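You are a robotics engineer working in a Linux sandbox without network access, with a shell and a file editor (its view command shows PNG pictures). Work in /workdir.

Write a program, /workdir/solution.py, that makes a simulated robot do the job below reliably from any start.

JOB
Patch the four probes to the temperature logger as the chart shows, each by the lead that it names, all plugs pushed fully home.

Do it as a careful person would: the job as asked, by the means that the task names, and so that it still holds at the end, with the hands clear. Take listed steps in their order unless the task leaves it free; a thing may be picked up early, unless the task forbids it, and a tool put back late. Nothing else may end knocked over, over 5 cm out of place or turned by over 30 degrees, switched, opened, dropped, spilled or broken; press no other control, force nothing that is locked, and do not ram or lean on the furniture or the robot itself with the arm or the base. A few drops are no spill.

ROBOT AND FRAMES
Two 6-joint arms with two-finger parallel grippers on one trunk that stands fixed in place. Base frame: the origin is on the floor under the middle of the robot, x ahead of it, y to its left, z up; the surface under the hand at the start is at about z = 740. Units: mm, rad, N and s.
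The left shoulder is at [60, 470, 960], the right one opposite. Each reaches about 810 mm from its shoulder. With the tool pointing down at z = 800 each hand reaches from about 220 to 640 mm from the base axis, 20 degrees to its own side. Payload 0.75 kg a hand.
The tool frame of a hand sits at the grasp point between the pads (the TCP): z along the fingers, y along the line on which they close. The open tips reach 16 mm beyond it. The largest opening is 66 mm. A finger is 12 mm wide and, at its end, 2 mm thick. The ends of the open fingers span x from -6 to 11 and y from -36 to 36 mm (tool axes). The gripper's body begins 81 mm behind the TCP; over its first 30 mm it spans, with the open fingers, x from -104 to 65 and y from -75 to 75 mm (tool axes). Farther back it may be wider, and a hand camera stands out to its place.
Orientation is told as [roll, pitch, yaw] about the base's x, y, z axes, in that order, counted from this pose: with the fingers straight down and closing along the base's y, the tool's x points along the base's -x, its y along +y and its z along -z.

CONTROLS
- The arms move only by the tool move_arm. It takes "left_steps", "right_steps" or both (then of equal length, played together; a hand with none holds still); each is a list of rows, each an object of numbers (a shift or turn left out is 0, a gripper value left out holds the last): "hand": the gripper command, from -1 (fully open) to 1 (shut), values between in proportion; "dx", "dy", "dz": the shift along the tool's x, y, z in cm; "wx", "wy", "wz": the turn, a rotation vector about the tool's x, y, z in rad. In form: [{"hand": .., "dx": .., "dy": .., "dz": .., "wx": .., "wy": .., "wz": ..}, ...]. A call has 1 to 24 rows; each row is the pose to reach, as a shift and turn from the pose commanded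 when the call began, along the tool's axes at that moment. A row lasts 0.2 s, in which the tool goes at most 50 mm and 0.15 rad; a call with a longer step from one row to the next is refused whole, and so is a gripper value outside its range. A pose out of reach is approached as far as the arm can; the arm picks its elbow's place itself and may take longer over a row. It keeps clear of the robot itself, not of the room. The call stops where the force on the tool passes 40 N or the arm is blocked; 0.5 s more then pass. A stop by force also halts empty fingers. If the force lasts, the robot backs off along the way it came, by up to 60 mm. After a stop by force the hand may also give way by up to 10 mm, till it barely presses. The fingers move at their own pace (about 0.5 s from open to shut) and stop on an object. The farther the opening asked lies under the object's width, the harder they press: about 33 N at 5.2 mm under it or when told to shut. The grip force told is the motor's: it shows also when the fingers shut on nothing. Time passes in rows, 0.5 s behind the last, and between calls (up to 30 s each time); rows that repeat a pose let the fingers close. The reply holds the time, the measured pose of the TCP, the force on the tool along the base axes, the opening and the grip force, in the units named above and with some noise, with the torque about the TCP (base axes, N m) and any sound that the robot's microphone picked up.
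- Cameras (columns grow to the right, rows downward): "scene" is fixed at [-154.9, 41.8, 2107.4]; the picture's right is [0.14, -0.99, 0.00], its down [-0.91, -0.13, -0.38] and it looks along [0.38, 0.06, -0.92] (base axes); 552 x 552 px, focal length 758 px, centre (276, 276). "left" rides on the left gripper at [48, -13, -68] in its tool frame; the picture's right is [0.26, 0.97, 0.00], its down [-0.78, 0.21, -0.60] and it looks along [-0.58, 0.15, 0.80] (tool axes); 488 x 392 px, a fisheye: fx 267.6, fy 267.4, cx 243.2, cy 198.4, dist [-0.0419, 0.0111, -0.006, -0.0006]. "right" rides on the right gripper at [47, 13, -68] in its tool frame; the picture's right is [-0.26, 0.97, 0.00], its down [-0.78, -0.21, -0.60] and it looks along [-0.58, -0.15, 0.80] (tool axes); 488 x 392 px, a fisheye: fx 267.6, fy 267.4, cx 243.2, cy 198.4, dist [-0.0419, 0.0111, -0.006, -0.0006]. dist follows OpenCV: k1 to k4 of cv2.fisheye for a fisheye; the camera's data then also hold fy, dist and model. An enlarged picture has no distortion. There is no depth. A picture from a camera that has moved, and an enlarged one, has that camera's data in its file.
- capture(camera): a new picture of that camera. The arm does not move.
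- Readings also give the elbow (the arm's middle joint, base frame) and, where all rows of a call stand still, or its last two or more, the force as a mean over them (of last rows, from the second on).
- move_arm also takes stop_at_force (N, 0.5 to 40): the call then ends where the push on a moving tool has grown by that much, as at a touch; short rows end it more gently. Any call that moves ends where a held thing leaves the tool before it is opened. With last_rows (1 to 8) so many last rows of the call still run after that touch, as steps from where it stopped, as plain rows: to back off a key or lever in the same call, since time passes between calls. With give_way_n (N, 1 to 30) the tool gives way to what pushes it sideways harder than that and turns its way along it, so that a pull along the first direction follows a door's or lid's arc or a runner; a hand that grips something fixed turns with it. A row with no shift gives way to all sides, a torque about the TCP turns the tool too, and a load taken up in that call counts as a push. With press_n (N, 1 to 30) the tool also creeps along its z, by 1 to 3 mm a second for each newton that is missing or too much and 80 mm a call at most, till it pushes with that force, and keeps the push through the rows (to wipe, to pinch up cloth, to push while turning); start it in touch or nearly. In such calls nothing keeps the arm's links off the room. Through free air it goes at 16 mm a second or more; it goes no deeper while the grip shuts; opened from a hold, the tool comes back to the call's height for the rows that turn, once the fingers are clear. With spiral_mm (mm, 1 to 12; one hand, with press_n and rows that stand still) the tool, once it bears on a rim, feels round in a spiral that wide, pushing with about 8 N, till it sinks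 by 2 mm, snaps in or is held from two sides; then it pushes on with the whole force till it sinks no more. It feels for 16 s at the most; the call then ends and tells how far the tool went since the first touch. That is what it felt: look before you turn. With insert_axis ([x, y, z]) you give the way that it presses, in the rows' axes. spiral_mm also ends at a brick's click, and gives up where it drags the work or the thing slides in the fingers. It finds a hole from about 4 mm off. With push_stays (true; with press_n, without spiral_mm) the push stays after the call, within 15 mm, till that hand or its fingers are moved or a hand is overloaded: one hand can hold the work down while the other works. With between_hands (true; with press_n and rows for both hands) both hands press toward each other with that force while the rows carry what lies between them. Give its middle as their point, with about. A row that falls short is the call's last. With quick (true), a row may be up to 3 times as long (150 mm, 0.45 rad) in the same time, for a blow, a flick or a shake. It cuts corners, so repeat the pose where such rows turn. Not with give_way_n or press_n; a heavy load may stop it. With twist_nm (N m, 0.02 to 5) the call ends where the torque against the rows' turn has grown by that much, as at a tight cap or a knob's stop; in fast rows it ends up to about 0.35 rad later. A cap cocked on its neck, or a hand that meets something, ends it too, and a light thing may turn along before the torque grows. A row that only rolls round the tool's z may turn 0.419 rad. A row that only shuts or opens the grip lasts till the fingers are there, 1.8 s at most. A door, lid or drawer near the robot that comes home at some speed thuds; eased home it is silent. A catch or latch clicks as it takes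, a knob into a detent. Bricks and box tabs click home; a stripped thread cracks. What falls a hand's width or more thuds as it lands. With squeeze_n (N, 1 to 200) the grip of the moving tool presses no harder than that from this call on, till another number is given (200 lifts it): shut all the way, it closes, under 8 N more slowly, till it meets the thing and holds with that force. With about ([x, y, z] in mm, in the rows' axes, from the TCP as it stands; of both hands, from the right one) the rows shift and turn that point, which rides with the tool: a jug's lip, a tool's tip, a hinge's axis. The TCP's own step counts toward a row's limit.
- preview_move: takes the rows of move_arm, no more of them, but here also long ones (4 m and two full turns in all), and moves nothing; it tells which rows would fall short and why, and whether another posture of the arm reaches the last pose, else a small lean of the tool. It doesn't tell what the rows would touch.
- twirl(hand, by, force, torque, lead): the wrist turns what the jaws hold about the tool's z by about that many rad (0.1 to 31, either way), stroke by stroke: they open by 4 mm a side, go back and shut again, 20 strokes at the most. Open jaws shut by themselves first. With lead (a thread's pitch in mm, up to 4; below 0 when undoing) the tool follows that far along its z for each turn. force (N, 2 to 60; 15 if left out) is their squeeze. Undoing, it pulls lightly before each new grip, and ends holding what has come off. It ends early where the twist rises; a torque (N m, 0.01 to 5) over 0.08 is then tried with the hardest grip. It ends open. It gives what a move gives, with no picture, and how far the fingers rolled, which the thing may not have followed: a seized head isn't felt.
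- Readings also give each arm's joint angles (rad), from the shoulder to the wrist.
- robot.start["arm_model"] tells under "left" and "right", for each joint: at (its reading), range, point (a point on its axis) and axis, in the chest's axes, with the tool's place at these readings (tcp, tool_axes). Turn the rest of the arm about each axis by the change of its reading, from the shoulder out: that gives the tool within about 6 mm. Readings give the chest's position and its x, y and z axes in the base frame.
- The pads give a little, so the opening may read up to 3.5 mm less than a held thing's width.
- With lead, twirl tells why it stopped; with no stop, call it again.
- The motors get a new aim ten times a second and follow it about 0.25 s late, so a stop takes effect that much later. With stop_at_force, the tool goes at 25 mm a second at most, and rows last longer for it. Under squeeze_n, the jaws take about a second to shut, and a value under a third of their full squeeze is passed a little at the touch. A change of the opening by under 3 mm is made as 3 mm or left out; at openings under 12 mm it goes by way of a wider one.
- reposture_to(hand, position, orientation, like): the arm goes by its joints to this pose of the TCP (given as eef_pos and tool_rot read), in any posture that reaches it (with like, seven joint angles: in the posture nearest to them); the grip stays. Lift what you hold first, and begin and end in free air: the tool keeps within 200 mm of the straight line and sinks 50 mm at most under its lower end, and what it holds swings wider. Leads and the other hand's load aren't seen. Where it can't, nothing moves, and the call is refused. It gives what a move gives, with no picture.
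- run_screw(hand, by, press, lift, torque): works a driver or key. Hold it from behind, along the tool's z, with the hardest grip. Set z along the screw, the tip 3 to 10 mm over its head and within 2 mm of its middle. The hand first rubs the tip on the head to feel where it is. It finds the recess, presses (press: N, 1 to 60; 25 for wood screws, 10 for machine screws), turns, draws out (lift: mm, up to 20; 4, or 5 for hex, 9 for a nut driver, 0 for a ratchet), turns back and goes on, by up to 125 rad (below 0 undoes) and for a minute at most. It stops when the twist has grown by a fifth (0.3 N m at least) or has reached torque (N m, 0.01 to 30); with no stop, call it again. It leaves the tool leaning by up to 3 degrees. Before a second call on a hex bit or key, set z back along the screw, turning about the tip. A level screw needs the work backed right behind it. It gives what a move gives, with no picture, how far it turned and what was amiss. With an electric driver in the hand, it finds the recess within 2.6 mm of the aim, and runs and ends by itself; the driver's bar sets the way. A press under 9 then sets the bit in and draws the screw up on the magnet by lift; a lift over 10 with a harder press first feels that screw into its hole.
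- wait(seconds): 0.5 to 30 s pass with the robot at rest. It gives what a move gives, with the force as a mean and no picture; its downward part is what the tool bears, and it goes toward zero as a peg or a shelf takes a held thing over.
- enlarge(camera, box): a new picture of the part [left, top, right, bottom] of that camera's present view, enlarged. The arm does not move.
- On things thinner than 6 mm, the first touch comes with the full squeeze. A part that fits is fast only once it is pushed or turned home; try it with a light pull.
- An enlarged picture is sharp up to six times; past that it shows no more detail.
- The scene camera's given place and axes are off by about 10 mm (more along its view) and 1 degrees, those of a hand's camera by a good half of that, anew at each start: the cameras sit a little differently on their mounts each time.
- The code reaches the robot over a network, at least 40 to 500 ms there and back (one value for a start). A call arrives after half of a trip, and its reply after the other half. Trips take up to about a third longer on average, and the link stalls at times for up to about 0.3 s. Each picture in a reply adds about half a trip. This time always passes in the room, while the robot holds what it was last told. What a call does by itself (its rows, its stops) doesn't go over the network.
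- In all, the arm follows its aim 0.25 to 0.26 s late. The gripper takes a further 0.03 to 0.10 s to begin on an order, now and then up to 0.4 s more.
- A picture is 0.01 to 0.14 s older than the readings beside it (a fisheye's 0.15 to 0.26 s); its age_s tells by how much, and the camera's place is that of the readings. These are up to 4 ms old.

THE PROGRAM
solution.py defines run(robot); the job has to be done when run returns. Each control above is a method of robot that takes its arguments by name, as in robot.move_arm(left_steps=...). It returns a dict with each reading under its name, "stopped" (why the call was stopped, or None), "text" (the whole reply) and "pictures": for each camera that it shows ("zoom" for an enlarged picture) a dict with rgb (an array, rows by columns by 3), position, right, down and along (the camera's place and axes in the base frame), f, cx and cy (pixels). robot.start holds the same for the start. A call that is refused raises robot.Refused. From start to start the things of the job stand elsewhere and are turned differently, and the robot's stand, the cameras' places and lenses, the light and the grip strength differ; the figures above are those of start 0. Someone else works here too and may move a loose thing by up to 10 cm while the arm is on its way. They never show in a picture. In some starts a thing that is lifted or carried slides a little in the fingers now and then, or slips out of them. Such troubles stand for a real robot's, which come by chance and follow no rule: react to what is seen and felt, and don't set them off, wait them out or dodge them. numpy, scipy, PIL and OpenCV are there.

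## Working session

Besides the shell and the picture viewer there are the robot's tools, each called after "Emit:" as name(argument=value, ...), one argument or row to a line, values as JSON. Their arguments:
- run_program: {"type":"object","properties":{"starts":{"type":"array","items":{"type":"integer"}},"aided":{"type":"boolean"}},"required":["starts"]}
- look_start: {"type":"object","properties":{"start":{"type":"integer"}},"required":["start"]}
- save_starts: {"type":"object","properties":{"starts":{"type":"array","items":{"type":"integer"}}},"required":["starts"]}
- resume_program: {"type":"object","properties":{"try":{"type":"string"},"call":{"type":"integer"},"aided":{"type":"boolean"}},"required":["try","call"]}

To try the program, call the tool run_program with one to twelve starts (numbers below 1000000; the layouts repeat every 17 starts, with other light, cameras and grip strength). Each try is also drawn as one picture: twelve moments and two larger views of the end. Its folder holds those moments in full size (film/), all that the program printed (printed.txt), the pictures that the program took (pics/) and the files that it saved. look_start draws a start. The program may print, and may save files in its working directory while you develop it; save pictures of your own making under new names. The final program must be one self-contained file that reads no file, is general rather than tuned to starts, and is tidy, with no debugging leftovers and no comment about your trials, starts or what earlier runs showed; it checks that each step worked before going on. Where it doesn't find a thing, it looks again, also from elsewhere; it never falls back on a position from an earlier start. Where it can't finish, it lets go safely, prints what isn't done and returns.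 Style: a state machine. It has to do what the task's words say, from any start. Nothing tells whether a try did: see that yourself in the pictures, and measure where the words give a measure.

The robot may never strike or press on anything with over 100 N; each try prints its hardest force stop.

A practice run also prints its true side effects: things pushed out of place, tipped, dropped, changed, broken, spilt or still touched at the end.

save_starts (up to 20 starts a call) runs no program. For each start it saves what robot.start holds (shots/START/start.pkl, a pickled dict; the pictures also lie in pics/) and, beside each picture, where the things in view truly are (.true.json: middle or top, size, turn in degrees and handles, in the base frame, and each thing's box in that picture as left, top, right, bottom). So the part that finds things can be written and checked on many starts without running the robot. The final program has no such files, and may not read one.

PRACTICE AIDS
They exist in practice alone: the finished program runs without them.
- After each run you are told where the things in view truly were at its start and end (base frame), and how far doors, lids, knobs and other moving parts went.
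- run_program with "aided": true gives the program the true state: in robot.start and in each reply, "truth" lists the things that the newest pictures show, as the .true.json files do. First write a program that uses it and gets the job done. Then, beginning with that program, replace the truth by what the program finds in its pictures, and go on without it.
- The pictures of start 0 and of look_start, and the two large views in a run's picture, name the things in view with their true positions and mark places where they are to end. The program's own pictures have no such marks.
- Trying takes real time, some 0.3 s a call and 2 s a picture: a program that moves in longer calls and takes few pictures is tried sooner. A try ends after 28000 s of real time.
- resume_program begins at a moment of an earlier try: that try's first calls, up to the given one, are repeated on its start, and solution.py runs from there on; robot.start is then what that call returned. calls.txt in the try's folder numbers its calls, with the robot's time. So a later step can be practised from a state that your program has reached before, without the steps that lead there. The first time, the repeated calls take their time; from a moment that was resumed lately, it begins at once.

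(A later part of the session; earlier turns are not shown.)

```bash
cd /workdir && cat src/e_vision.py src/f_chart.py src/g_plan.py
```

```text
# --------------------------------------------------------------------------- finding things in pictures

def in_sight(view, points, margin=1.0):
    """Which points lie in a hand camera's picture and are not hidden by its fingers."""
    to_tool = inv(view.tool)
    hidden = behind_fingers(apply(to_tool, points), apply(to_tool, view.eye), view.gap, margin)
    return view.holds(view.project(points)) & ~hidden


def pixel_scale(view, point):
    """Pixels to a millimetre at a point."""
    return view.focal[0] / max((point - view.eye) @ view.pose[:3, 2], 1.0)


def table_tint(view, boxes):
    """Gains for red, green and blue that turn the table in a picture middle grey; None if it hardly shows."""
    height, width = view.rgb.shape[:2]
    pixels = grid(np.arange(6, width, 12), np.arange(6, height, 12))
    rays = view.rays(pixels)
    points = view.eye + rays * (TABLE_Z - view.eye[2]) / np.minimum(rays[:, 2:], -1e-3)
    bare = in_sight(view, points, 3) & (points[:, 0] > 230) & (points[:, 0] < 600) & (np.abs(points[:, 1] - 30) < 550)
    for box in boxes:
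        bare &= ~box.hides(points, view.eye)
    if bare.sum() < 80:
        return None
    colours = sample(view.rgb, pixels[bare]) + 1
    return 150 / np.median(colours[colours.sum(1) >= np.percentile(colours.sum(1), 40)], 0)


def fit_fingers(view):
    """Where the fingers truly are, as seen by a camera that sits a little off on its mount."""
    image, outline = 100 * np.log(smooth(view.rgb, 0.7) + 30), finger_outline(view.gap)
    steps = np.arange(-13.5, 13.6, 1.5)
    _, start = best_shift(view, image, outline, view.tool, grid(steps, steps, steps) @ view.tool[:3, :3].T, 5)
    return fit_outline(view, image, lambda pose: outline, view.tool, view.pose, [0.007] * 3 + [6] * 3,
                       (12, 8, 5, 3, 2, 1.5), start)


def find_socket_row(view, pale):
    """A first guess at a box's pose: four rings in a row, at the sockets' height."""
    cell = 1.5
    xs, ys = np.arange(340, 680, cell), np.arange(-450, 600, cell)
    centres = grid(xs, ys, [TABLE_Z + SOCKET_Z])
    shown = view.holds(view.project(centres), 8)
    pixels = view.project(centres[shown])
    left, up = (view.project(centres[shown] + axis) - pixels for axis in (Y, Z))
    image = np.log(smooth(view.rgb.mean(-1), 0.8) + 20)

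    def circle(radius):
        spots = [pixels + radius * (np.cos(a) * left + np.sin(a) * up) for a in np.arange(8) * np.pi / 4]
        return np.array([map_coordinates(image, spot.T[::-1], order=1, mode="nearest") for spot in spots])

    hole, bright, rim = circle(0.8).mean(0), circle(6.3), circle(9.9)
    likeness = np.zeros(len(centres), np.float32)
    likeness[shown] = np.maximum(np.sort(bright, 0)[1] - hole, 0) * np.maximum(np.median(bright - rim, 0), 0)
    likeness[shown] *= (np.median(circle(14), 0) > np.log(20 + 66)) == pale
    likeness = cv2.dilate(likeness.reshape(len(xs), len(ys)), np.ones((3, 3))) ** 0.25
    best = -1.0, None
    for yaw, scale in grid(np.radians(np.arange(-30, 30.1, 1.5)), np.arange(0.92, 1.09, 0.02)):
        steps = [np.rint(scale * apply(turn(yaw * Z), socket_place(k))[:2] / cell).astype(int) for k in range(4)]
        total = sum(np.roll(likeness, -step, (0, 1)) for step in steps)
        if total.max() > best[0]:
            middle = view.eye + (centres[total.argmax()] - view.eye) / scale
            best = total.max(), frame(middle) @ turn(yaw * Z)
    return best[1]


def fit_sockets(view, guess, pale, spread, reach, indices=range(4)):
    """Refine a box's pose by its rings."""
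    outline = np.concatenate([socket_outline(index, pale) for index in indices])
    image = 100 * np.log(smooth(view.rgb, 0.8) + 30)
    pivot = guess @ frame(np.mean([socket_place(index) for index in indices], 0))
    reaches = np.r_[np.geomspace(max(reach * pixel_scale(view, pivot[:3, 3]), 2), 1.5, 5), 1.5]
    return fit_outline(view, image, lambda pose: outline[in_sight(view, apply(pose, outline[:, 0]))],
                       guess, pivot, spread, reaches)


def fit_ring_past_plug(view, box, pale, index, plug, span):
    """Shift a box, by up to span (mm) across the line of sight, by what shows of one ring past a plug."""
    outline, image = socket_outline(index, pale), 100 * np.log(smooth(view.rgb, 0.8) + 30)
    centre, eye = apply(box, socket_place(index)), apply(inv(plug), view.eye)

    def outline_at(pose):
        points = apply(pose, outline[:, 0])
        local = apply(inv(plug), points)
        covered = behind_plug(local, eye, 0.4) | behind_rod(local, eye, (15, 25.4), (2.9, 2.9))
        return outline[in_sight(view, points, 0.5) & ~covered]

    sight, scale, start = unit(centre - view.eye), pixel_scale(view, centre), None
    across = unit(np.cross(Z, sight))
    axes = np.stack([across, np.cross(sight, across), sight], 1)
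    if len(outline_at(box)) >= 8:
        steps = np.arange(-span, span + 0.1, 0.5)
        start = best_shift(view, image, outline_at(box), box, grid(steps, steps, [0]) @ axes.T, 0.5 * scale)[1]
    return fit_outline(view, image, outline_at, box, frame(centre, axes), [1e-3] * 3 + [span, span, 0.3],
                       (4, 3, 2, 2), start)


def shown_outline(view, colour, pose):
    outline = plug_outline(apply(inv(pose), view.eye), colour)
    return outline[in_sight(view, apply(pose, outline[:, 0]), -0.5)]


def fit_plug(view, colour, guess, spread, reach, rough=None):
    """Refine a plug's pose; reach (mm) is how far its edges may lie from where they are expected.

    rough holds poses and shifts in the base frame, the best of which is taken to begin with.
    """
    image, scale, start = 16 * np.sqrt(smooth(view.rgb, 0.9) + 8), pixel_scale(view, guess[:3, 3]), None
    if rough:
        tries = [(shown_outline(view, colour, pose)[::2], pose) for pose in rough[0]]
        tries = [best_shift(view, image, outline, pose, rough[1], scale) for outline, pose in tries if len(outline)]
        start = max(tries, key=lambda tried: tried[0], default=(0, None))[1]
    reaches = np.r_[np.geomspace(max(reach * scale, 3), 2, 6), 2]
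    return fit_outline(view, image, lambda pose: shown_outline(view, colour, pose), guess, guess, spread, reaches, start)


def fit_lying_plug(view, colour, guess, span, depth):
    """A plug that is within span (mm) of a guess in the picture and within depth along the line of sight."""
    sight = unit(guess[:3, 3] - view.eye)
    across = unit(np.cross(sight, guess[:3, 0]))
    steps = np.arange(-span, span + 0.1, 1.25)
    shifts = grid(steps, steps, [-depth, 0, depth]) @ np.array([across, np.cross(sight, across), sight])
    poses = [guess @ turn(yaw * Z) for yaw in (-0.16, -0.08, 0, 0.08, 0.16)]
    return fit_plug(view, colour, guess, [0.06, 0.06, 0.3] + [10] * 3, 2, (poses, shifts))


def fit_held_plug(view, colour, held, loose):
    """A plug between the pads; if loose, it may have slid or turned there since it was last seen."""
    guess = view.tool @ held
    if not loose:
        return fit_plug(view, colour, guess, [0.03, 0.08, 0.02, 2, 0.6, 2], 1.5)
    shifts = grid(np.arange(-11, 11.1, 1.1), [0], np.arange(-6.6, 6.7, 1.1)) @ guess[:3, :3].T
    poses = [guess @ turn(pitch * Y) for pitch in np.arange(-0.48, 0.49, 0.08)]
    return fit_plug(view, colour, guess, [0.1, 0.3, 0.04, 6, 1, 6], 1.5, (poses, shifts))


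def colour_share(view, colour, pose):
    """How much of a plug's top has its lead's colour, where neither a finger nor another lead hides it."""
    points = apply(pose, grid(np.arange(-13, 14, 2), np.arange(-4, 5, 2), [PLUG_HALF[2]]))
    points = points[in_sight(view, points)]
    if len(points) < 15:
        return 0.0
    masks = colour_masks(sample(view.rgb, view.project(points))[None])
    covered = np.any([mask for name, mask in masks.items() if name != colour], 0)
    return masks[colour].mean() / max(1 - covered.mean(), 0.4)


def disc(radius):
    return cv2.getStructuringElement(cv2.MORPH_ELLIPSE, (2 * radius + 1,) * 2)


def colour_masks(rgb):
    """For each lead's colour, where a white-balanced picture shows it."""
    rgb = smooth(rgb, 0.6)
    chroma = rgb[..., 0] - rgb[..., 1] + 1j * (rgb[..., 1] - rgb[..., 2])
    vivid = np.abs(chroma) / np.minimum(12 + 0.18 * rgb.max(-1), 30)
    return {name: (vivid > look.vivid) & (np.abs(np.angle(chroma * np.exp(-1j * np.radians(look.hue)))) < 0.45)
            for name, look in COLOURS.items()}


Sighting = namedtuple("Sighting", "pose score")


class TableMap:
    """Pictures laid flat on the table, a millimetre to a cell: rows run along x, columns along y."""

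    def __init__(self, views, low, high, height, boxes, border=18):
        self.corner = np.array([*low, height], float)
        xs, ys = np.arange(low[0], high[0]), np.arange(low[1], high[1])
        points = grid(xs, ys, [height])
        rgb = np.full((len(points), 3), 150, np.float32)
        covered = np.zeros(len(points), np.uint8)
        for view in views:
            pixels = view.project(points)
            seen = view.holds(pixels)
            covered |= seen
            for box in boxes:
                seen &= ~box.hides(points, view.eye, -12)
            blur = 0.3 * pixel_scale(view, points[len(points) // 2 + len(ys) // 2])
            rgb[seen] = sample(smooth(view.rgb, blur), pixels[seen])
        self.rgb = rgb.reshape(len(xs), len(ys), 3)
        self.masks = colour_masks(self.rgb)
        self.inland = cv2.erode(covered.reshape(len(xs), len(ys)), disc(border), borderValue=0) > 0

    def points(self, mask):
        return self.corner + np.pad(np.argwhere(mask), ((0, 0), (0, 1)))

    def plugs(self, colour):
        """What looks like plugs of a colour, the best first."""
        mask = cv2.morphologyEx(self.masks[colour].astype(np.float32), cv2.MORPH_CLOSE, disc(5))
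        dark = np.clip((90 - self.rgb.max(-1)) / 40, 0, 1)
        solid = cv2.blur(mask, (13, 13)) > 0.7
        count, labels = cv2.connectedComponents(cv2.dilate(solid.astype(np.uint8), np.ones((9, 9))))
        sightings = []
        for label in range(1, count):
            cells = np.argwhere(labels == label)
            if len(cells) > 2500 or not self.inland[tuple(cells.mean(0).astype(int))]:
                continue
            low = np.maximum(cells.min(0) - 48, 0)
            window = tuple(slice(a, b) for a, b in zip(low, cells.max(0) + 49))
            best = 0.0, None
            for yaw in np.arange(0, 2 * np.pi, np.pi / 24):
                shape, boot = plug_stencils(yaw)
                scores = cv2.filter2D(mask[window], -1, shape) + cv2.filter2D(dark[window], -1, boot)
                scores *= labels[window] == label
                if scores.max() > best[0]:
                    cell = low + np.unravel_index(scores.argmax(), scores.shape)
                    best = scores.max(), frame(self.corner + [*cell, 0]) @ turn(yaw * Z)
            if best[0] > 0.6:
                sightings.append(Sighting(best[1], best[0]))
        return sorted(sightings, key=lambda sighting: -sighting.score)

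    def lies_over(self, upper, lower):
        """Whether one colour's cord cuts another's in two, and so crosses over it."""
        def pieces(mask):
            _, _, stats, _ = cv2.connectedComponentsWithStats(mask.astype(np.uint8))
            return np.sum(stats[1:, cv2.CC_STAT_AREA] > 40)

        under = cv2.dilate(self.masks[lower].astype(np.uint8), np.ones((2, 2)))
        over = cv2.dilate(self.masks[upper].astype(np.uint8), np.ones((5, 5)))
        bridge = over & cv2.dilate(under, np.ones((31, 31)))
        _, labels = cv2.connectedComponents(under | bridge)
        return any(pieces(under & (labels == label)) > 1 for label in np.unique(labels[under > 0]))


def plug_stencils(yaw):
    """Weights for a lead's colour and for black round a plug that points along yaw."""
    cells = np.arange(-46, 47)
    x, y = apply(turn(-yaw * Z), grid(cells, cells, [0]))[:, :2].T

    def patch(back, front, inner, outer):
        inside = (x >= back) & (x <= front) & (np.abs(y) >= inner) & (np.abs(y) <= outer)
        return (inside / inside.sum()).reshape(len(cells), -1).astype(np.float32)

    shape = (patch(-14.5, 14.5, 0, 2.5) / 4 + patch(-14.5, 14.5, 3.5, 6.5) * 3 / 4 - 0.6 * patch(-15, 15, 11, 15) - 0.3 * patch(18, 24, 0, 7)
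             - 0.3 * patch(-24, -18, 0, 7) + 0.5 * (patch(-44, -27, 0, 7) - patch(27, 44, 0, 7)))
    return shape, 0.15 * (patch(-24, -17, 0, 3) - patch(17, 24, 0, 3))
# --------------------------------------------------------------------------- reading the chart

def word_shape(rgb):
    """The lettering in an upright patch, cut to its bounds and scaled to a common size."""
    grey = smooth(rgb.mean(-1), 0.7)
    light_ink = np.mean(grey) > np.median(grey)
    ink = cv2.morphologyEx(grey, cv2.MORPH_TOPHAT if light_ink else cv2.MORPH_BLACKHAT, disc(len(grey) // 5))
    ink = np.clip(ink / max(np.percentile(ink, 97), 1e-3), 0, 1)
    rows = np.flatnonzero(np.mean(ink > 0.5, 1) > 0.3 * np.mean(ink > 0.5, 1).max())
    if len(rows) < 4:
        return np.zeros(16 * 72)
    runs = np.split(rows, np.flatnonzero(np.diff(rows) > 3) + 1)
    rows = max(runs, key=len)
    ink = ink[rows[0]:rows[-1] + 1]
    columns = np.flatnonzero(np.mean(ink > 0.5, 0) > 0.08)
    shape = smooth(cv2.resize(ink[:, columns[0]:columns[-1] + 1], (72, 16), interpolation=cv2.INTER_AREA), 1.2)
    return unit(shape.ravel() - shape.mean())


def label_shape(view, socket):
    """The lettering above a socket."""
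    spots = grid([0], np.arange(27, -27, -0.3), np.arange(36, 16, -0.3)).reshape(180, -1, 3).swapaxes(0, 1)
    return word_shape(sample(view.rgb, view.project(apply(socket, spots))))


def find_chart_rows(view):
    """The colours of the chart's bars from the top down, and the map from (along a bar, row) to pixels."""
    paper = view.rgb.reshape(-1, 3)
    paper = np.median(paper[paper.sum(1) >= np.percentile(paper.sum(1), 85)], 0)
    ahead = view.eye + 500 * view.rays(np.array(view.rgb.shape[1::-1]) / 2)
    up, right = view.project([ahead + Z, ahead - Y]) - view.project(ahead)
    candidates = []
    for colour, mask in colour_masks(view.rgb * (190 / paper)).items():
        count, labels, stats, _ = cv2.connectedComponentsWithStats(mask.astype(np.uint8))
        bars = []
        for label in sorted(range(1, count), key=lambda k: -stats[k, cv2.CC_STAT_AREA])[:5]:
            pixels = np.argwhere(labels == label)[:, ::-1].astype(float)
            if len(pixels) > 60:
                axis = np.linalg.eigh(np.cov(pixels.T))[1][:, 1]
                along = (pixels - pixels.mean(0)) @ axis * np.sign(axis @ right)
                ends = np.outer([along.min(), along.max()], axis * np.sign(axis @ right))
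                bars.append((colour, pixels.mean(0) + ends))
        candidates.append(bars)
    lattice, best = grid(range(4), (0, 1))[:, ::-1].astype(np.float32), (0.03, None)
    for bars in product(*candidates):
        bars = sorted(bars, key=lambda bar: -bar[1].mean(0) @ up)
        ends = np.concatenate([bar[1] for bar in bars]).astype(np.float32)
        warp = cv2.findHomography(lattice, ends)[0]
        if warp is not None:
            miss = np.abs(cv2.perspectiveTransform(lattice[None], warp)[0] - ends).max() / norm(ends[1] - ends[0])
            if miss < best[0]:
                best = miss, ([bar[0] for bar in bars], warp)
    return best[1]


def on_chart(warp, alongs, rows):
    spots = np.stack(np.meshgrid(alongs, rows), -1).astype(np.float32)
    return cv2.perspectiveTransform(spots, warp)


def read_chart(view, labels):
    """For each colour, its socket on the probe box and on the logger; None where that is not plain.

    labels holds the shapes of the four labels of each box, the probe box's first.
    """
    rows = find_chart_rows(view)
    if rows is None:
        return None
    colours, warp = rows
    columns = []
    for shapes, alongs in zip(labels, (np.arange(-1.09, -0.04, 0.005), np.arange(1.02, 1.58, 0.005))):
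        words = [word_shape(sample(view.rgb, on_chart(warp, alongs, row + np.arange(-0.5, 0.3, 0.015))))
                 for row in range(4)]
        likeness = np.array(words) @ np.transpose(shapes)
        ranking = sorted(permutations(range(4)), key=lambda order: -likeness[range(4), order].sum())
        best, second = (likeness[range(4), order] for order in ranking[:2])
        if np.sort(best)[1] < 0.75 or best.sum() - second.sum() < 0.05:
            return None
        columns.append(ranking[0])
    return dict(zip(colours, zip(*columns)))
# --------------------------------------------------------------------------- planning grips and places

TILT = 0.40                 # the hand leans back from the pin by this much, to stay clear of the box's face
ALONG = -3.0                # mm from the middle of a plug toward its pin where the fingertips take it
PIN_TIP = (PLUG_HALF[0] + PIN_LENGTH) * X
EASE = 0.08                 # rad that a planned pose must leave to every joint
WIDE = 34.0                 # the opening with which a hand comes up to a plug
HOVER = 100.0               # mm back along the fingers from where a plug is looked at first

# tool is the hand's pose in the levelled plug's frame. A rolled hand's lower finger meets the table early, so
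# it stays back by rise (mm) till the fingers have closed from gap to snug.
Grip = namedtuple("Grip", "tool gap snug rise flipped cost")


def grip_pose(along=ALONG, deep=3.3, tilt=TILT, roll=0.0, yaw=0.0):
    """The hand in a plug's frame, with the fingertips deep (mm) past the plug's axis."""
    return (frame(along * X) @ turn(yaw * Z) @ turn(roll * X) @ tool_pose(-deep * Z, 0, tilt)
            @ frame([-0.5, 0, -TIP_Z]))


def grip_figures(held):
    """For a plug's pose in the tool: how far along it the fingertips are, how deep, and the hand's tilt."""
    along = apply(inv(held), [0.5, 0, TIP_Z])[0]
    return np.array([along, TIP_Z - held[2, 3] - along * held[2, 0], np.arcsin(held[2, 0])])


def well_held(held):
    along, deep, tilt = grip_figures(held)
    return -12 < along < 9 and deep > -0.5 and tilt < 0.8


def untwisted(held):
    """A plug's pose in the tool, rolled about its pin till it is square to the pads; and the roll taken out."""
    pin = held[:3, 0]
    up = unit(np.cross(pin, Y * np.sign(held[1, 1])))
    square = frame(held[:3, 3], np.stack([pin, np.cross(up, pin), up], 1))
    return square, np.arctan2(held[:3, 1] @ up, held[:3, 2] @ up)


def between_pads(held, gap):
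    """How a plug comes to lie in the tool, as untwisted gives it; a wide gap means a grip across its edges."""
    square, twist = untwisted(held)
    square[:3, 0], square[1, 3] = unit(square[:3, 0] * (1 - Y)), 0
    most = max(gap - 13.3, 0) / 8
    return untwisted(square)[0], float(np.clip(twist, -most, most))


def backed(tool, distance):
    return tool @ frame(-distance * Z)


def levelled(plug):
    return frame(plug[:3, 3]) @ turn(heading(plug) * Z)


def before(socket, standoff, roll=0.0):
    """The pose of a plug whose tip stands off a socket by so many mm."""
    return socket @ frame(-PIN_TIP - standoff * X) @ turn(roll * X)


def insertion_roll(arm, socket, pale, held):
    """The least roll about the pin with which an arm can push a held plug home; None if there is none."""
    top = arm.boxes[pale].high[2]
    for roll in sorted(np.arange(-0.7, 0.71, 0.05), key=abs):
        hull = apply(before(np.eye(4), -PIN_LENGTH, roll) @ inv(held), gripper_hull(13))
        tools = [raised(before(socket, standoff, roll), up) @ inv(held) for standoff, up in ((25, 45), (-22, 0))]
        if np.all((hull[:, 0] < -1) | (hull[:, 2] > top + 2)) and all(arm.ease(tool, 13) > EASE for tool in tools):
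            return roll
    return None


def unwound(arm, tool, yaw):
    """Whether the wrist gets from the heading 0 to a pose by turning through yaw, not the other way round."""
    straight = arm.linkage.solve(tool_pose(tool[:3, 3]))
    return straight is None or abs(arm.angles(tool)[5] - straight[5] - arm.side * yaw) < 2.5


def plan_grip(arm, plug, side, clutter=np.zeros((0, 3)), shun=()):
    """The best grip on a lying plug; side is 1 for a lead's left end. None if it is out of reach.

    clutter holds the points of other leads, shun the grips that have failed.
    """
    yaw = wrapped(heading(plug), side * np.pi / 2)
    level = levelled(plug)
    clutter = apply(inv(level), clutter) * [1, 1, 0]
    near = arm.clearance(plug[None, :3, 3]) < 130 or plug[0, 3] < STAND_FRONT + 100
    choices = []
    for flipped, skew, tilt, roll in product((0, 1), (0, -0.25, 0.25), (TILT, 0.27, 0.52),
                                             np.arange(-0.6, 0.61, 0.1) if near else (0, -0.2, 0.2, -0.4, 0.4)):
        cost = 12 * flipped + 8 * abs(skew) + 10 * abs(tilt - TILT) + 3 * abs(roll) + 12 * roll ** 2
        choices.append((cost, flipped, skew - side * np.pi * flipped, tilt, roll))
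    best = None
    for base, flipped, skew, tilt, roll in sorted(choices):
        if best and base >= best.cost:
            break
        tool = level @ grip_pose(0, 2, tilt, roll, skew)
        if arm.ease(tool, 0) < 0 or arm.ease(backed(tool, 50), WIDE) < EASE or not unwound(arm, tool, yaw + skew):
            continue
        width = 14 + 7 * abs(np.sin(roll)) + 10 * abs(np.sin(skew))
        for along, spare, high in product(ALONG + np.array([0, -4, 4, 8]), (11, 6), (False, True)):
            gap, snug = width + spare, width + 2.5
            sink = (snug / 2 + 1) * abs(np.sin(roll)) + 5 * np.sin(tilt) + (4.7 if high else 1.0)
            grip = grip_pose(along * (1 - 2 * flipped), (PLUG_HALF[2] - sink) / np.cos(roll), tilt, roll, skew)
            if arm.ease(level @ grip, gap) < EASE:
                continue
            x, y, _ = apply(turn(-skew * Z), clutter - apply(grip, TIP_Z * Z)).T
            under = np.sum((np.abs(x) < 7) & (np.abs(y) < gap / 2 + 3.5))
            hull = gripper_hull(round(gap))
            wanted = np.clip(0.15 * (TIP_Z - hull[:, 2]), 1, 12)
            squeeze = max(np.max(wanted - box.distances(apply(level @ grip, hull))) for box in arm.boxes.values())
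            cost = (base + 0.12 * abs(along - ALONG) + 0.15 * (11 - spare) + high * (2 + 20 * abs(roll))
                    + min(under, 120) * (0.03 if high else 0.15) + 1.5 * max(squeeze, 0)
                    + 3 * sum(np.exp(-norm((level @ grip - failed)[:3, 3]) / 4) for failed in shun))
            if best is None or cost < best.cost:
                best = Grip(grip, gap, snug, (gap - snug) / 2 * abs(np.tan(roll)), bool(flipped), cost)
    return best


def first_easy(arm, poses, gap=None):
    """The first of some poses that an arm reaches with ease, or else the easiest."""
    best = 0.0, None
    for pose in poses:
        best = max(best, (arm.ease(pose, gap), pose), key=lambda choice: choice[0])
        if best[0] > EASE:
            break
    if best[1] is None:
        raise Setback("a pose is out of reach")
    return best[1]


def lookout(arm, place, tilt):
    """A pose for a picture, drawn toward the arm's shoulder as far as need be."""
    homeward = np.array([200, arm.side * 380, place[2]]) - place
    return first_easy(arm, (tool_pose(place + share * homeward, 0, tilt) for share in np.arange(0, 1.01, 0.1)))


def free_spot(arm, held, side, taker, anchor, clutter):
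    """Where an arm can lay a held plug so that the taker can grip it well; anchor is the lead's other end."""
    here, nearest = (arm.pose @ held)[:3, 3], cKDTree(clutter[:, :2]) if len(clutter) else None
    face = min(box.pose[0, 3] for box in arm.boxes.values())
    spots = grid(face - np.arange(100, 221, 15), here[1] + np.arange(-300, 301, 15), [arm.floor])
    room = np.minimum(nearest.query(spots[:, :2])[0], 35) if nearest else np.full(len(spots), 35)
    costs = norm(spots - here, axis=1) / 100 + (35 - room) / 6 + np.maximum(norm(spots - anchor, axis=1) - 490, 0)
    for spot in spots[np.argsort(costs)]:
        away = np.arctan2(*(spot - anchor)[1::-1])
        for yaw in sorted(side * np.radians([80, 55, 30]), key=lambda yaw: abs(wrapped(yaw - away))):
            plug = frame(spot) @ turn(yaw * Z)
            if (min(arm.ease(raised(plug @ inv(held), up)) for up in (0, 60)) > EASE
                    and min(taker.ease(backed(plug @ grip_pose(), back), WIDE) for back in (0, HOVER)) > 2 * EASE):
                return plug
    raise Setback("there is no free place to lay a plug down")
```

```bash
cd /workdir && sed -n 1,330p src/z_run.py
```

```text
# --------------------------------------------------------------------------- the job

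OPEN = FULL_GAP
HOLDING = (10.0, 15.8)      # the openings that the fingers read round one plug
HANDS_APART = 260.0
MOST_SETBACKS = 10          # for one plug
SEATED = 8.6                # mm of pin in the socket, as seen; a plug that has not latched stands out farther
# Forces into the socket, to the left and upward: a plug that sticks is rocked as the push grows.
PUSHES = [(1, 0, 0), (3, 0, 0), (6, 0, 0), (10, 0, 0), (13, 0, 0), (16, 0, 0), (18, 0, 0), (19, 0, -4), (20, 0, -7),
          (21, 0, 5), (22, 4, 0), (23, -4, 0), (24, 0, -7), (26, 0, 8), (28, 0, 0), (30, 0, 0)]


class State(Enum):
    CALIBRATE = auto()
    FIND_BOXES = auto()
    READ_CHART = auto()
    MEASURE_SOCKETS = auto()
    SURVEY = auto()
    PICK = auto()
    LIFT = auto()
    BRING = auto()
    ALIGN = auto()
    PUSH = auto()
    RELEASE = auto()
    LAY_DOWN = auto()
    RECOVER = auto()
    INSPECT = auto()
    REGRIP = auto()
    FINISH = auto()
    DONE = auto()


class End:
    """One end of a lead, and the socket that it is meant for."""

    def __init__(self, colour, pale, index):
        self.colour, self.pale, self.index, self.side = colour, pale, index, 1 if pale else -1
        self.arm = self.box = None          # the arm that reaches the socket, and the box's pose as it reads it
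        self.sightings = {}                 # by arm, where the plug was last seen lying
        self.holder = self.held = None      # the arm that has the plug, and the plug's pose in its tool, as seen
        self.twist = 0.0                    # how far it is rolled there about its pin, beyond that pose
        self.roll = 0.0                     # how far the hand is rolled about the pin to put it in
        self.failed_grips, self.setbacks = [], 0
        self.home = False

    def __str__(self):
        return f"the {self.colour} plug for socket {self.index + 1} of the {'probe box' if self.pale else 'logger'}"

    @property
    def socket(self):
        return self.box @ frame(socket_place(self.index))

    @property
    def gripped(self):
        """The plug's pose in the tool, less the error with which that hand's camera sees it."""
        return frame(-self.holder.bias) @ self.held

    @property
    def plug(self):
        return self.holder.pose @ self.gripped

    @property
    def tip(self):
        """The pin's tip in the socket's frame."""
        return apply(inv(self.socket) @ self.plug, PIN_TIP)

    def tool_at(self, standoff, height=0.0):
        """The hand's pose that holds the pin square before its socket."""
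        return raised(before(self.socket, standoff, self.roll), height) @ inv(self.gripped)

    @property
    def place(self):
        """Roughly where the plug is, if that is known."""
        if self.holder:
            return self.plug[:3, 3]
        if self.home:
            return apply(self.socket, -PLUG_HALF[0] * X)
        return next((pose[:3, 3] for pose in self.sightings.values()), None)


class Job:
    """Each state is a method that returns the next state, or raises Setback."""

    def __init__(self, robot):
        self.robot = robot
        self.left, self.right = self.arms = Arm(robot, "left"), Arm(robot, "right")
        self.labels, self.maps = {}, {}
        self.ends = []                      # all eight
        self.picks = []                     # the (end, arm) still to be gripped for the lead in hand
        self.end = None                     # the one being worked on
        self.setbacks = 0                   # in all
        self.stalls = 0                     # setbacks since the work last got on
        self.inspections = 0

    def run(self, state=State.CALIBRATE):
        while state is not State.DONE:
            log(state.name, self.end)
            try:
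                state = getattr(self, state.name.lower())()
            except (Setback, self.robot.Refused, np.linalg.LinAlgError) as trouble:
                log("SETBACK", trouble)
                state = self.after_setback(state, trouble)

    def after_setback(self, state, trouble):
        print(f"{state.name.lower()}: {trouble}")
        self.setbacks += 1
        self.stalls += 1
        if state is State.FINISH:
            return State.DONE
        if state.value < State.SURVEY.value:
            return state if self.setbacks < 4 else State.FINISH
        if self.end:
            self.end.setbacks += 1
        return State.RECOVER if self.setbacks < 60 else State.FINISH

    def other(self, arm):
        return self.right if arm is self.left else self.left

    def mate(self, end):
        return next(mate for mate in self.ends if mate.colour == end.colour and mate is not end)

    def in_hand(self):
        return [end for end in self.ends if end.holder]

    def perch(self, arm, variant=0):
        """Where an arm waits, high over its half of the table, which its camera then overlooks."""
        x, y = arm.boxes[arm.side > 0].pose[:2, 3] if arm.boxes else (500, 70 + arm.side * 150)
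        forward, outward = ((0, 0), (70, -90), (40, 110), (-30, -60))[variant % 4]
        return lookout(arm, np.array([max(x - 255 + forward, 185), y + arm.side * (100 + outward), 1130]), 0.12)

    # ---- getting to know the bench

    def calibrate(self):
        """Find out how each camera sits on its hand, by the look of the fingers."""
        best = {arm: 0.0 for arm in self.arms}
        for x, y in ((280, 400), (250, 300), (330, 480)):
            arms = [arm for arm in self.arms if best[arm] < 0.9]
            if arms:
                go({arm: [tool_pose([x, arm.side * y, 940])] for arm in arms}, gap=50)
            for arm in arms:
                view = arm.look(apply(arm.pose, finger_outline(arm.gap)[:, 0]), 10)
                fit = fit_fingers(view)
                log("fingers", arm.name, fit.found.mean(), (inv(fit.pose) @ view.pose)[:3, 3])
                if fit.found.mean() > best[arm]:
                    best[arm], arm.fix = fit.found.mean(), inv(arm.mount) @ inv(fit.pose) @ view.pose
                    note("fix", (arm.name, arm.fix))
        if min(best.values()) < 0.55:
            raise Setback("a camera does not show its fingers clearly")
        return State.FIND_BOXES

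    def locate_box(self, arm, pale, guesses):
        """Look for a box at each guess in turn. Returns it and a close view of its face, or None twice."""
        for x, y in guesses:
            for _ in range(2):
                arm.go(lookout(arm, np.array([x - 160, y, 1000]), 0.55), gap=OPEN)
                rough = find_socket_row(arm.look(grid([x - 70, x + 70], [y - 200, y + 200], [780]), 15), pale)
                view = arm.look(apply(rough, grid([0], [-112, 112], [-12, 38])))
                fit = fit_sockets(view, rough, pale, [0.05] * 3 + [15] * 3, 2.5)
                met = fit.found.sum() / len(socket_outline(0, pale))
                log("box", arm.name, pale, fit.pose[:3, 3], met)
                if met > 3.3:
                    return Box(fit.pose, pale), view
                if met < 1.5:
                    break
                x, y = fit.pose[:2, 3]
        return None, None

    def find_boxes(self):
        for arm in self.arms:
            pale, middle = arm.side > 0, 80 + arm.side * 160
            box, view = self.locate_box(arm, pale, [(510, middle + shift) for shift in (0, 150, -150)])
            if box is None:
                raise Setback(f"the {'probe box' if pale else 'logger'} is not to be seen")
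            arm.boxes[pale] = box
            self.labels[pale] = [label_shape(view, box.socket(index)) for index in range(4)]
            arm.go(self.perch(arm, 2))
        for arm in self.arms:
            known = self.other(arm).boxes[arm.side < 0]
            arm.boxes[known.pale] = self.locate_box(arm, known.pale, [known.pose[:2, 3]])[0] or known
            arm.go(self.perch(arm, 2))
        return State.READ_CHART

    def read_chart(self):
        middle = np.mean([box.pose[:3, 3] for box in self.left.boxes.values()], 0)
        for arm, aside, tilt in product(self.arms, (70, -40, 170), (1.1, 1.25)):
            arm.go(lookout(arm, np.array([middle[0] - 140, middle[1] + arm.side * aside, 1090]), tilt))
            view = arm.look(grid([middle[0] + 230], middle[1] + np.array([-330, 380]), [800, 1020]))
            rows = find_chart_rows(view)
            if rows:
                corners = on_chart(rows[1], (-1.2, 1.7), (-0.8, 3.6)).reshape(-1, 2)
                view = arm.look(view.eye + 500 * view.rays(corners))
            patches = read_chart(view, [self.labels[True], self.labels[False]])
            arm.go(self.perch(arm, 2))
            if patches:
                print("chart:", ", ".join(f"probe {a + 1} - {name} - CH {b + 1}" for name, (a, b) in patches.items()))
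                self.ends = [End(colour, pale, index) for colour, sockets in patches.items()
                             for pale, index in zip((True, False), sockets)]
                return State.MEASURE_SOCKETS
        raise Setback("the chart cannot be read")

    def measure_sockets(self):
        """Give each socket an arm that reaches it, and let that arm see it from where it will work."""
        nominal = inv(grip_pose())
        for end in self.ends:
            rolls = {arm: insertion_roll(arm, arm.boxes[end.pale].socket(end.index), end.pale, nominal)
                     for arm in self.arms}
            able = [arm for arm in self.arms if rolls[arm] is not None]
            if not able:
                raise Setback(f"no arm reaches the socket of {end}")
            end.arm = min(able, key=lambda arm: abs(rolls[arm]) + 0.58 * (arm.side != end.side))
            end.roll, end.box = rolls[end.arm], end.arm.boxes[end.pale].pose
        for arm in self.arms:
            for end in sorted((end for end in self.ends if end.arm is arm), key=lambda end: -end.socket[1, 3]):
                arm.go(raised(before(end.socket, 40, end.roll), 15) @ grip_pose(), gap=OPEN)
                view = arm.look(apply(end.socket, grid([0], [-PITCH, PITCH], [0])), 22)
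                steps = np.arange(-15, 15.1, 1.0)
                _, rough = best_shift(view, 100 * np.log(view.rgb + 30), socket_outline(end.index, end.pale), end.box,
                                      grid([-5, 0, 5], steps, steps), 0.8 * pixel_scale(view, end.socket[:3, 3]))
                near = [index for index in range(4) if abs(index - end.index) < 2]
                fit = fit_sockets(view, rough, end.pale, [0.03] * 3 + [8] * 3, 2, near)
                log("socket", end, arm.name, end.roll, (fit.pose - end.box)[:3, 3], np.degrees(rotvec(fit.pose)), fit.found.mean(), len(fit.found))
                if fit.found.mean() < 0.7:
                    raise Setback(f"the socket of {end} is not to be seen")
                end.box = fit.pose
            arm.go(self.perch(arm))
        return State.SURVEY

    # ---- taking up a lead

    def map_table(self, arms, variant):
        """Look at the table from above and note where each loose plug lies."""
        go({arm: [self.perch(arm, variant)] for arm in arms}, gap=OPEN)
        for arm in arms:
            face, y = arm.boxes[arm.side > 0].pose[0, 3], arm.pose[1, 3]
            views = [arm.look(grid([face - 310, face + 40], [y + a, y + b], [TABLE_Z])) for a, b in ((-280, 15), (-15, 280))]
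            self.maps[arm] = TableMap(views, (face - 370, y - 340), (face + 140, y + 340), arm.table + 7, arm.boxes.values())
            self.maps[arm].eye = views[0].eye
        for colour in COLOURS:
            lead = [end for end in self.ends if end.colour == colour]
            loose = [end for end in lead if not end.home and not end.holder]
            found = []
            for score, arm, pose in sorted(((plug.score, arm, plug.pose) for arm in arms
                                            for plug in self.maps[arm].plugs(colour)), key=lambda seen: -seen[0]):
                sight = unit(pose[:3, 3] - self.maps[arm].eye)
                if any(norm(np.cross(sight, end.place - pose[:3, 3])) < 40 for end in lead if end not in loose):
                    continue
                same = [seen for seen in found if any(gap_between(pose, other)[0] < 50 for other in seen.values())]
                if same:
                    same[0].setdefault(arm, pose)
                else:
                    found.append({arm: pose})
            found = sorted(found[:len(loose)], key=lambda seen: -next(iter(seen.values()))[1, 3])
            if len(found) == 1 and len(loose) == 2:
                found = found + [{}] if next(iter(found[0].values()))[1, 0] > 0 else [{}] + found
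            for end, seen in zip(loose, found + [{}, {}]):
                end.sightings = seen

    def clutter(self, table_map, colour):
        return table_map.points(np.any([mask for name, mask in table_map.masks.items() if name != colour], 0))

    def grip_for(self, end, arm):
        plug = end.sightings.get(arm, next(iter(end.sightings.values()), None))
        return None if plug is None else plan_grip(arm, plug, end.side)

    def survey(self):
        """Choose the next lead, and the hands that take its plugs."""
        self.end, self.stalls = None, 0
        open_ends = [end for end in self.ends if not end.home and end.setbacks < MOST_SETBACKS]
        if not open_ends:
            return State.INSPECT
        colours = sorted({end.colour for end in open_ends})
        for variant in range(4):
            self.map_table(self.arms, variant)
            log("seen", [(end.colour[0], end.side, end.place.round() if end.sightings else None) for end in open_ends])
            for colour in sorted(colours, key=lambda colour: self.rank(colour, colours)):
                lead = [end for end in open_ends if end.colour == colour]
                if variant < 2 and not all(end.sightings for end in lead):
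                    break
                self.picks = []
                for end in lead:
                    first = end.arm if len(lead) == 1 else self.arms[end.side < 0]
                    free = [arm for arm in (first, self.other(first)) if arm not in [pick[1] for pick in self.picks]]
                    self.picks += [(end, arm) for arm in free if self.grip_for(end, arm)][:1]
                if self.picks:
                    return State.PICK
        for end in open_ends:
            end.setbacks += MOST_SETBACKS // 2
        raise Setback("no loose plug is to be seen within reach")

    def rank(self, colour, colours):
        """A lead that is begun comes first, then one that lies on top, then the one nearest the boxes."""
        lead = [end for end in self.ends if end.colour == colour]
        above = sum(any(chart.lies_over(other, colour) for chart in self.maps.values()) for other in colours if other != colour)
        back = max([end.place[0] for end in lead if end.sightings], default=0)
        return max(end.setbacks for end in lead) // 5, not any(end.home or end.setbacks for end in lead), above, -back

    def see_lying(self, arm, end, plug, span, depth):
        view = arm.look(plug[:3, 3], 26 + 2 * span)
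        fit = fit_lying_plug(view, end.colour, plug, span, depth)
        share = colour_share(view, end.colour, fit.pose)
        log("lying", fit.pose[:3, 3], np.degrees(Rotation.from_matrix(fit.pose[:3, :3]).as_euler("xyz")), fit.found.mean(), share)
        if fit.found.mean() < 0.35 or share < 0.4:
            raise Setback(f"{end} is no longer where it was")
        return fit.pose

    def hover(self, arm, tool, distance=HOVER):
        """Come down from above to a place back along the fingers from a grip."""
        pose = first_easy(arm, (backed(tool, share * distance) for share in (1, 0.75, 0.5)), WIDE)
        route = [first_easy(arm, (raised(pose, up) for up in (70, 35, 0)), WIDE), pose]
        if gap_between(arm.aim, pose)[1] < 0.6 and gap_between(arm.aim, pose)[0] < 100:
            route = [pose]
        elif arm.aim[2, 3] < route[0][2, 3]:
            route = [first_easy(arm, (raised(arm.aim, up) for up in (70, 35, 0)))] + route
        arm.go(*route, gap=WIDE)

    def pick(self):
        end, arm = self.picks[0]
        self.end = end
        grip = self.grip_for(end, arm)
        if grip is None:
            raise Setback(f"{end} is out of sight or reach")
        plug = end.sightings.get(arm, next(iter(end.sightings.values())))
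        self.hover(arm, levelled(plug) @ grip.tool)
        view = arm.look(plug[:3, 3], 65)
        around = TableMap([view], plug[:2, 3] - 110, plug[:2, 3] + 110, plug[2, 3], arm.boxes.values(), 6)
        seen = around.plugs(end.colour)
        if not seen:
            raise Setback(f"{end} is no longer where it was")
        plug = min(seen, key=lambda sighting: gap_between(sighting.pose, plug)[0]).pose
        plug = self.see_lying(arm, end, plug, 5, 14)
```

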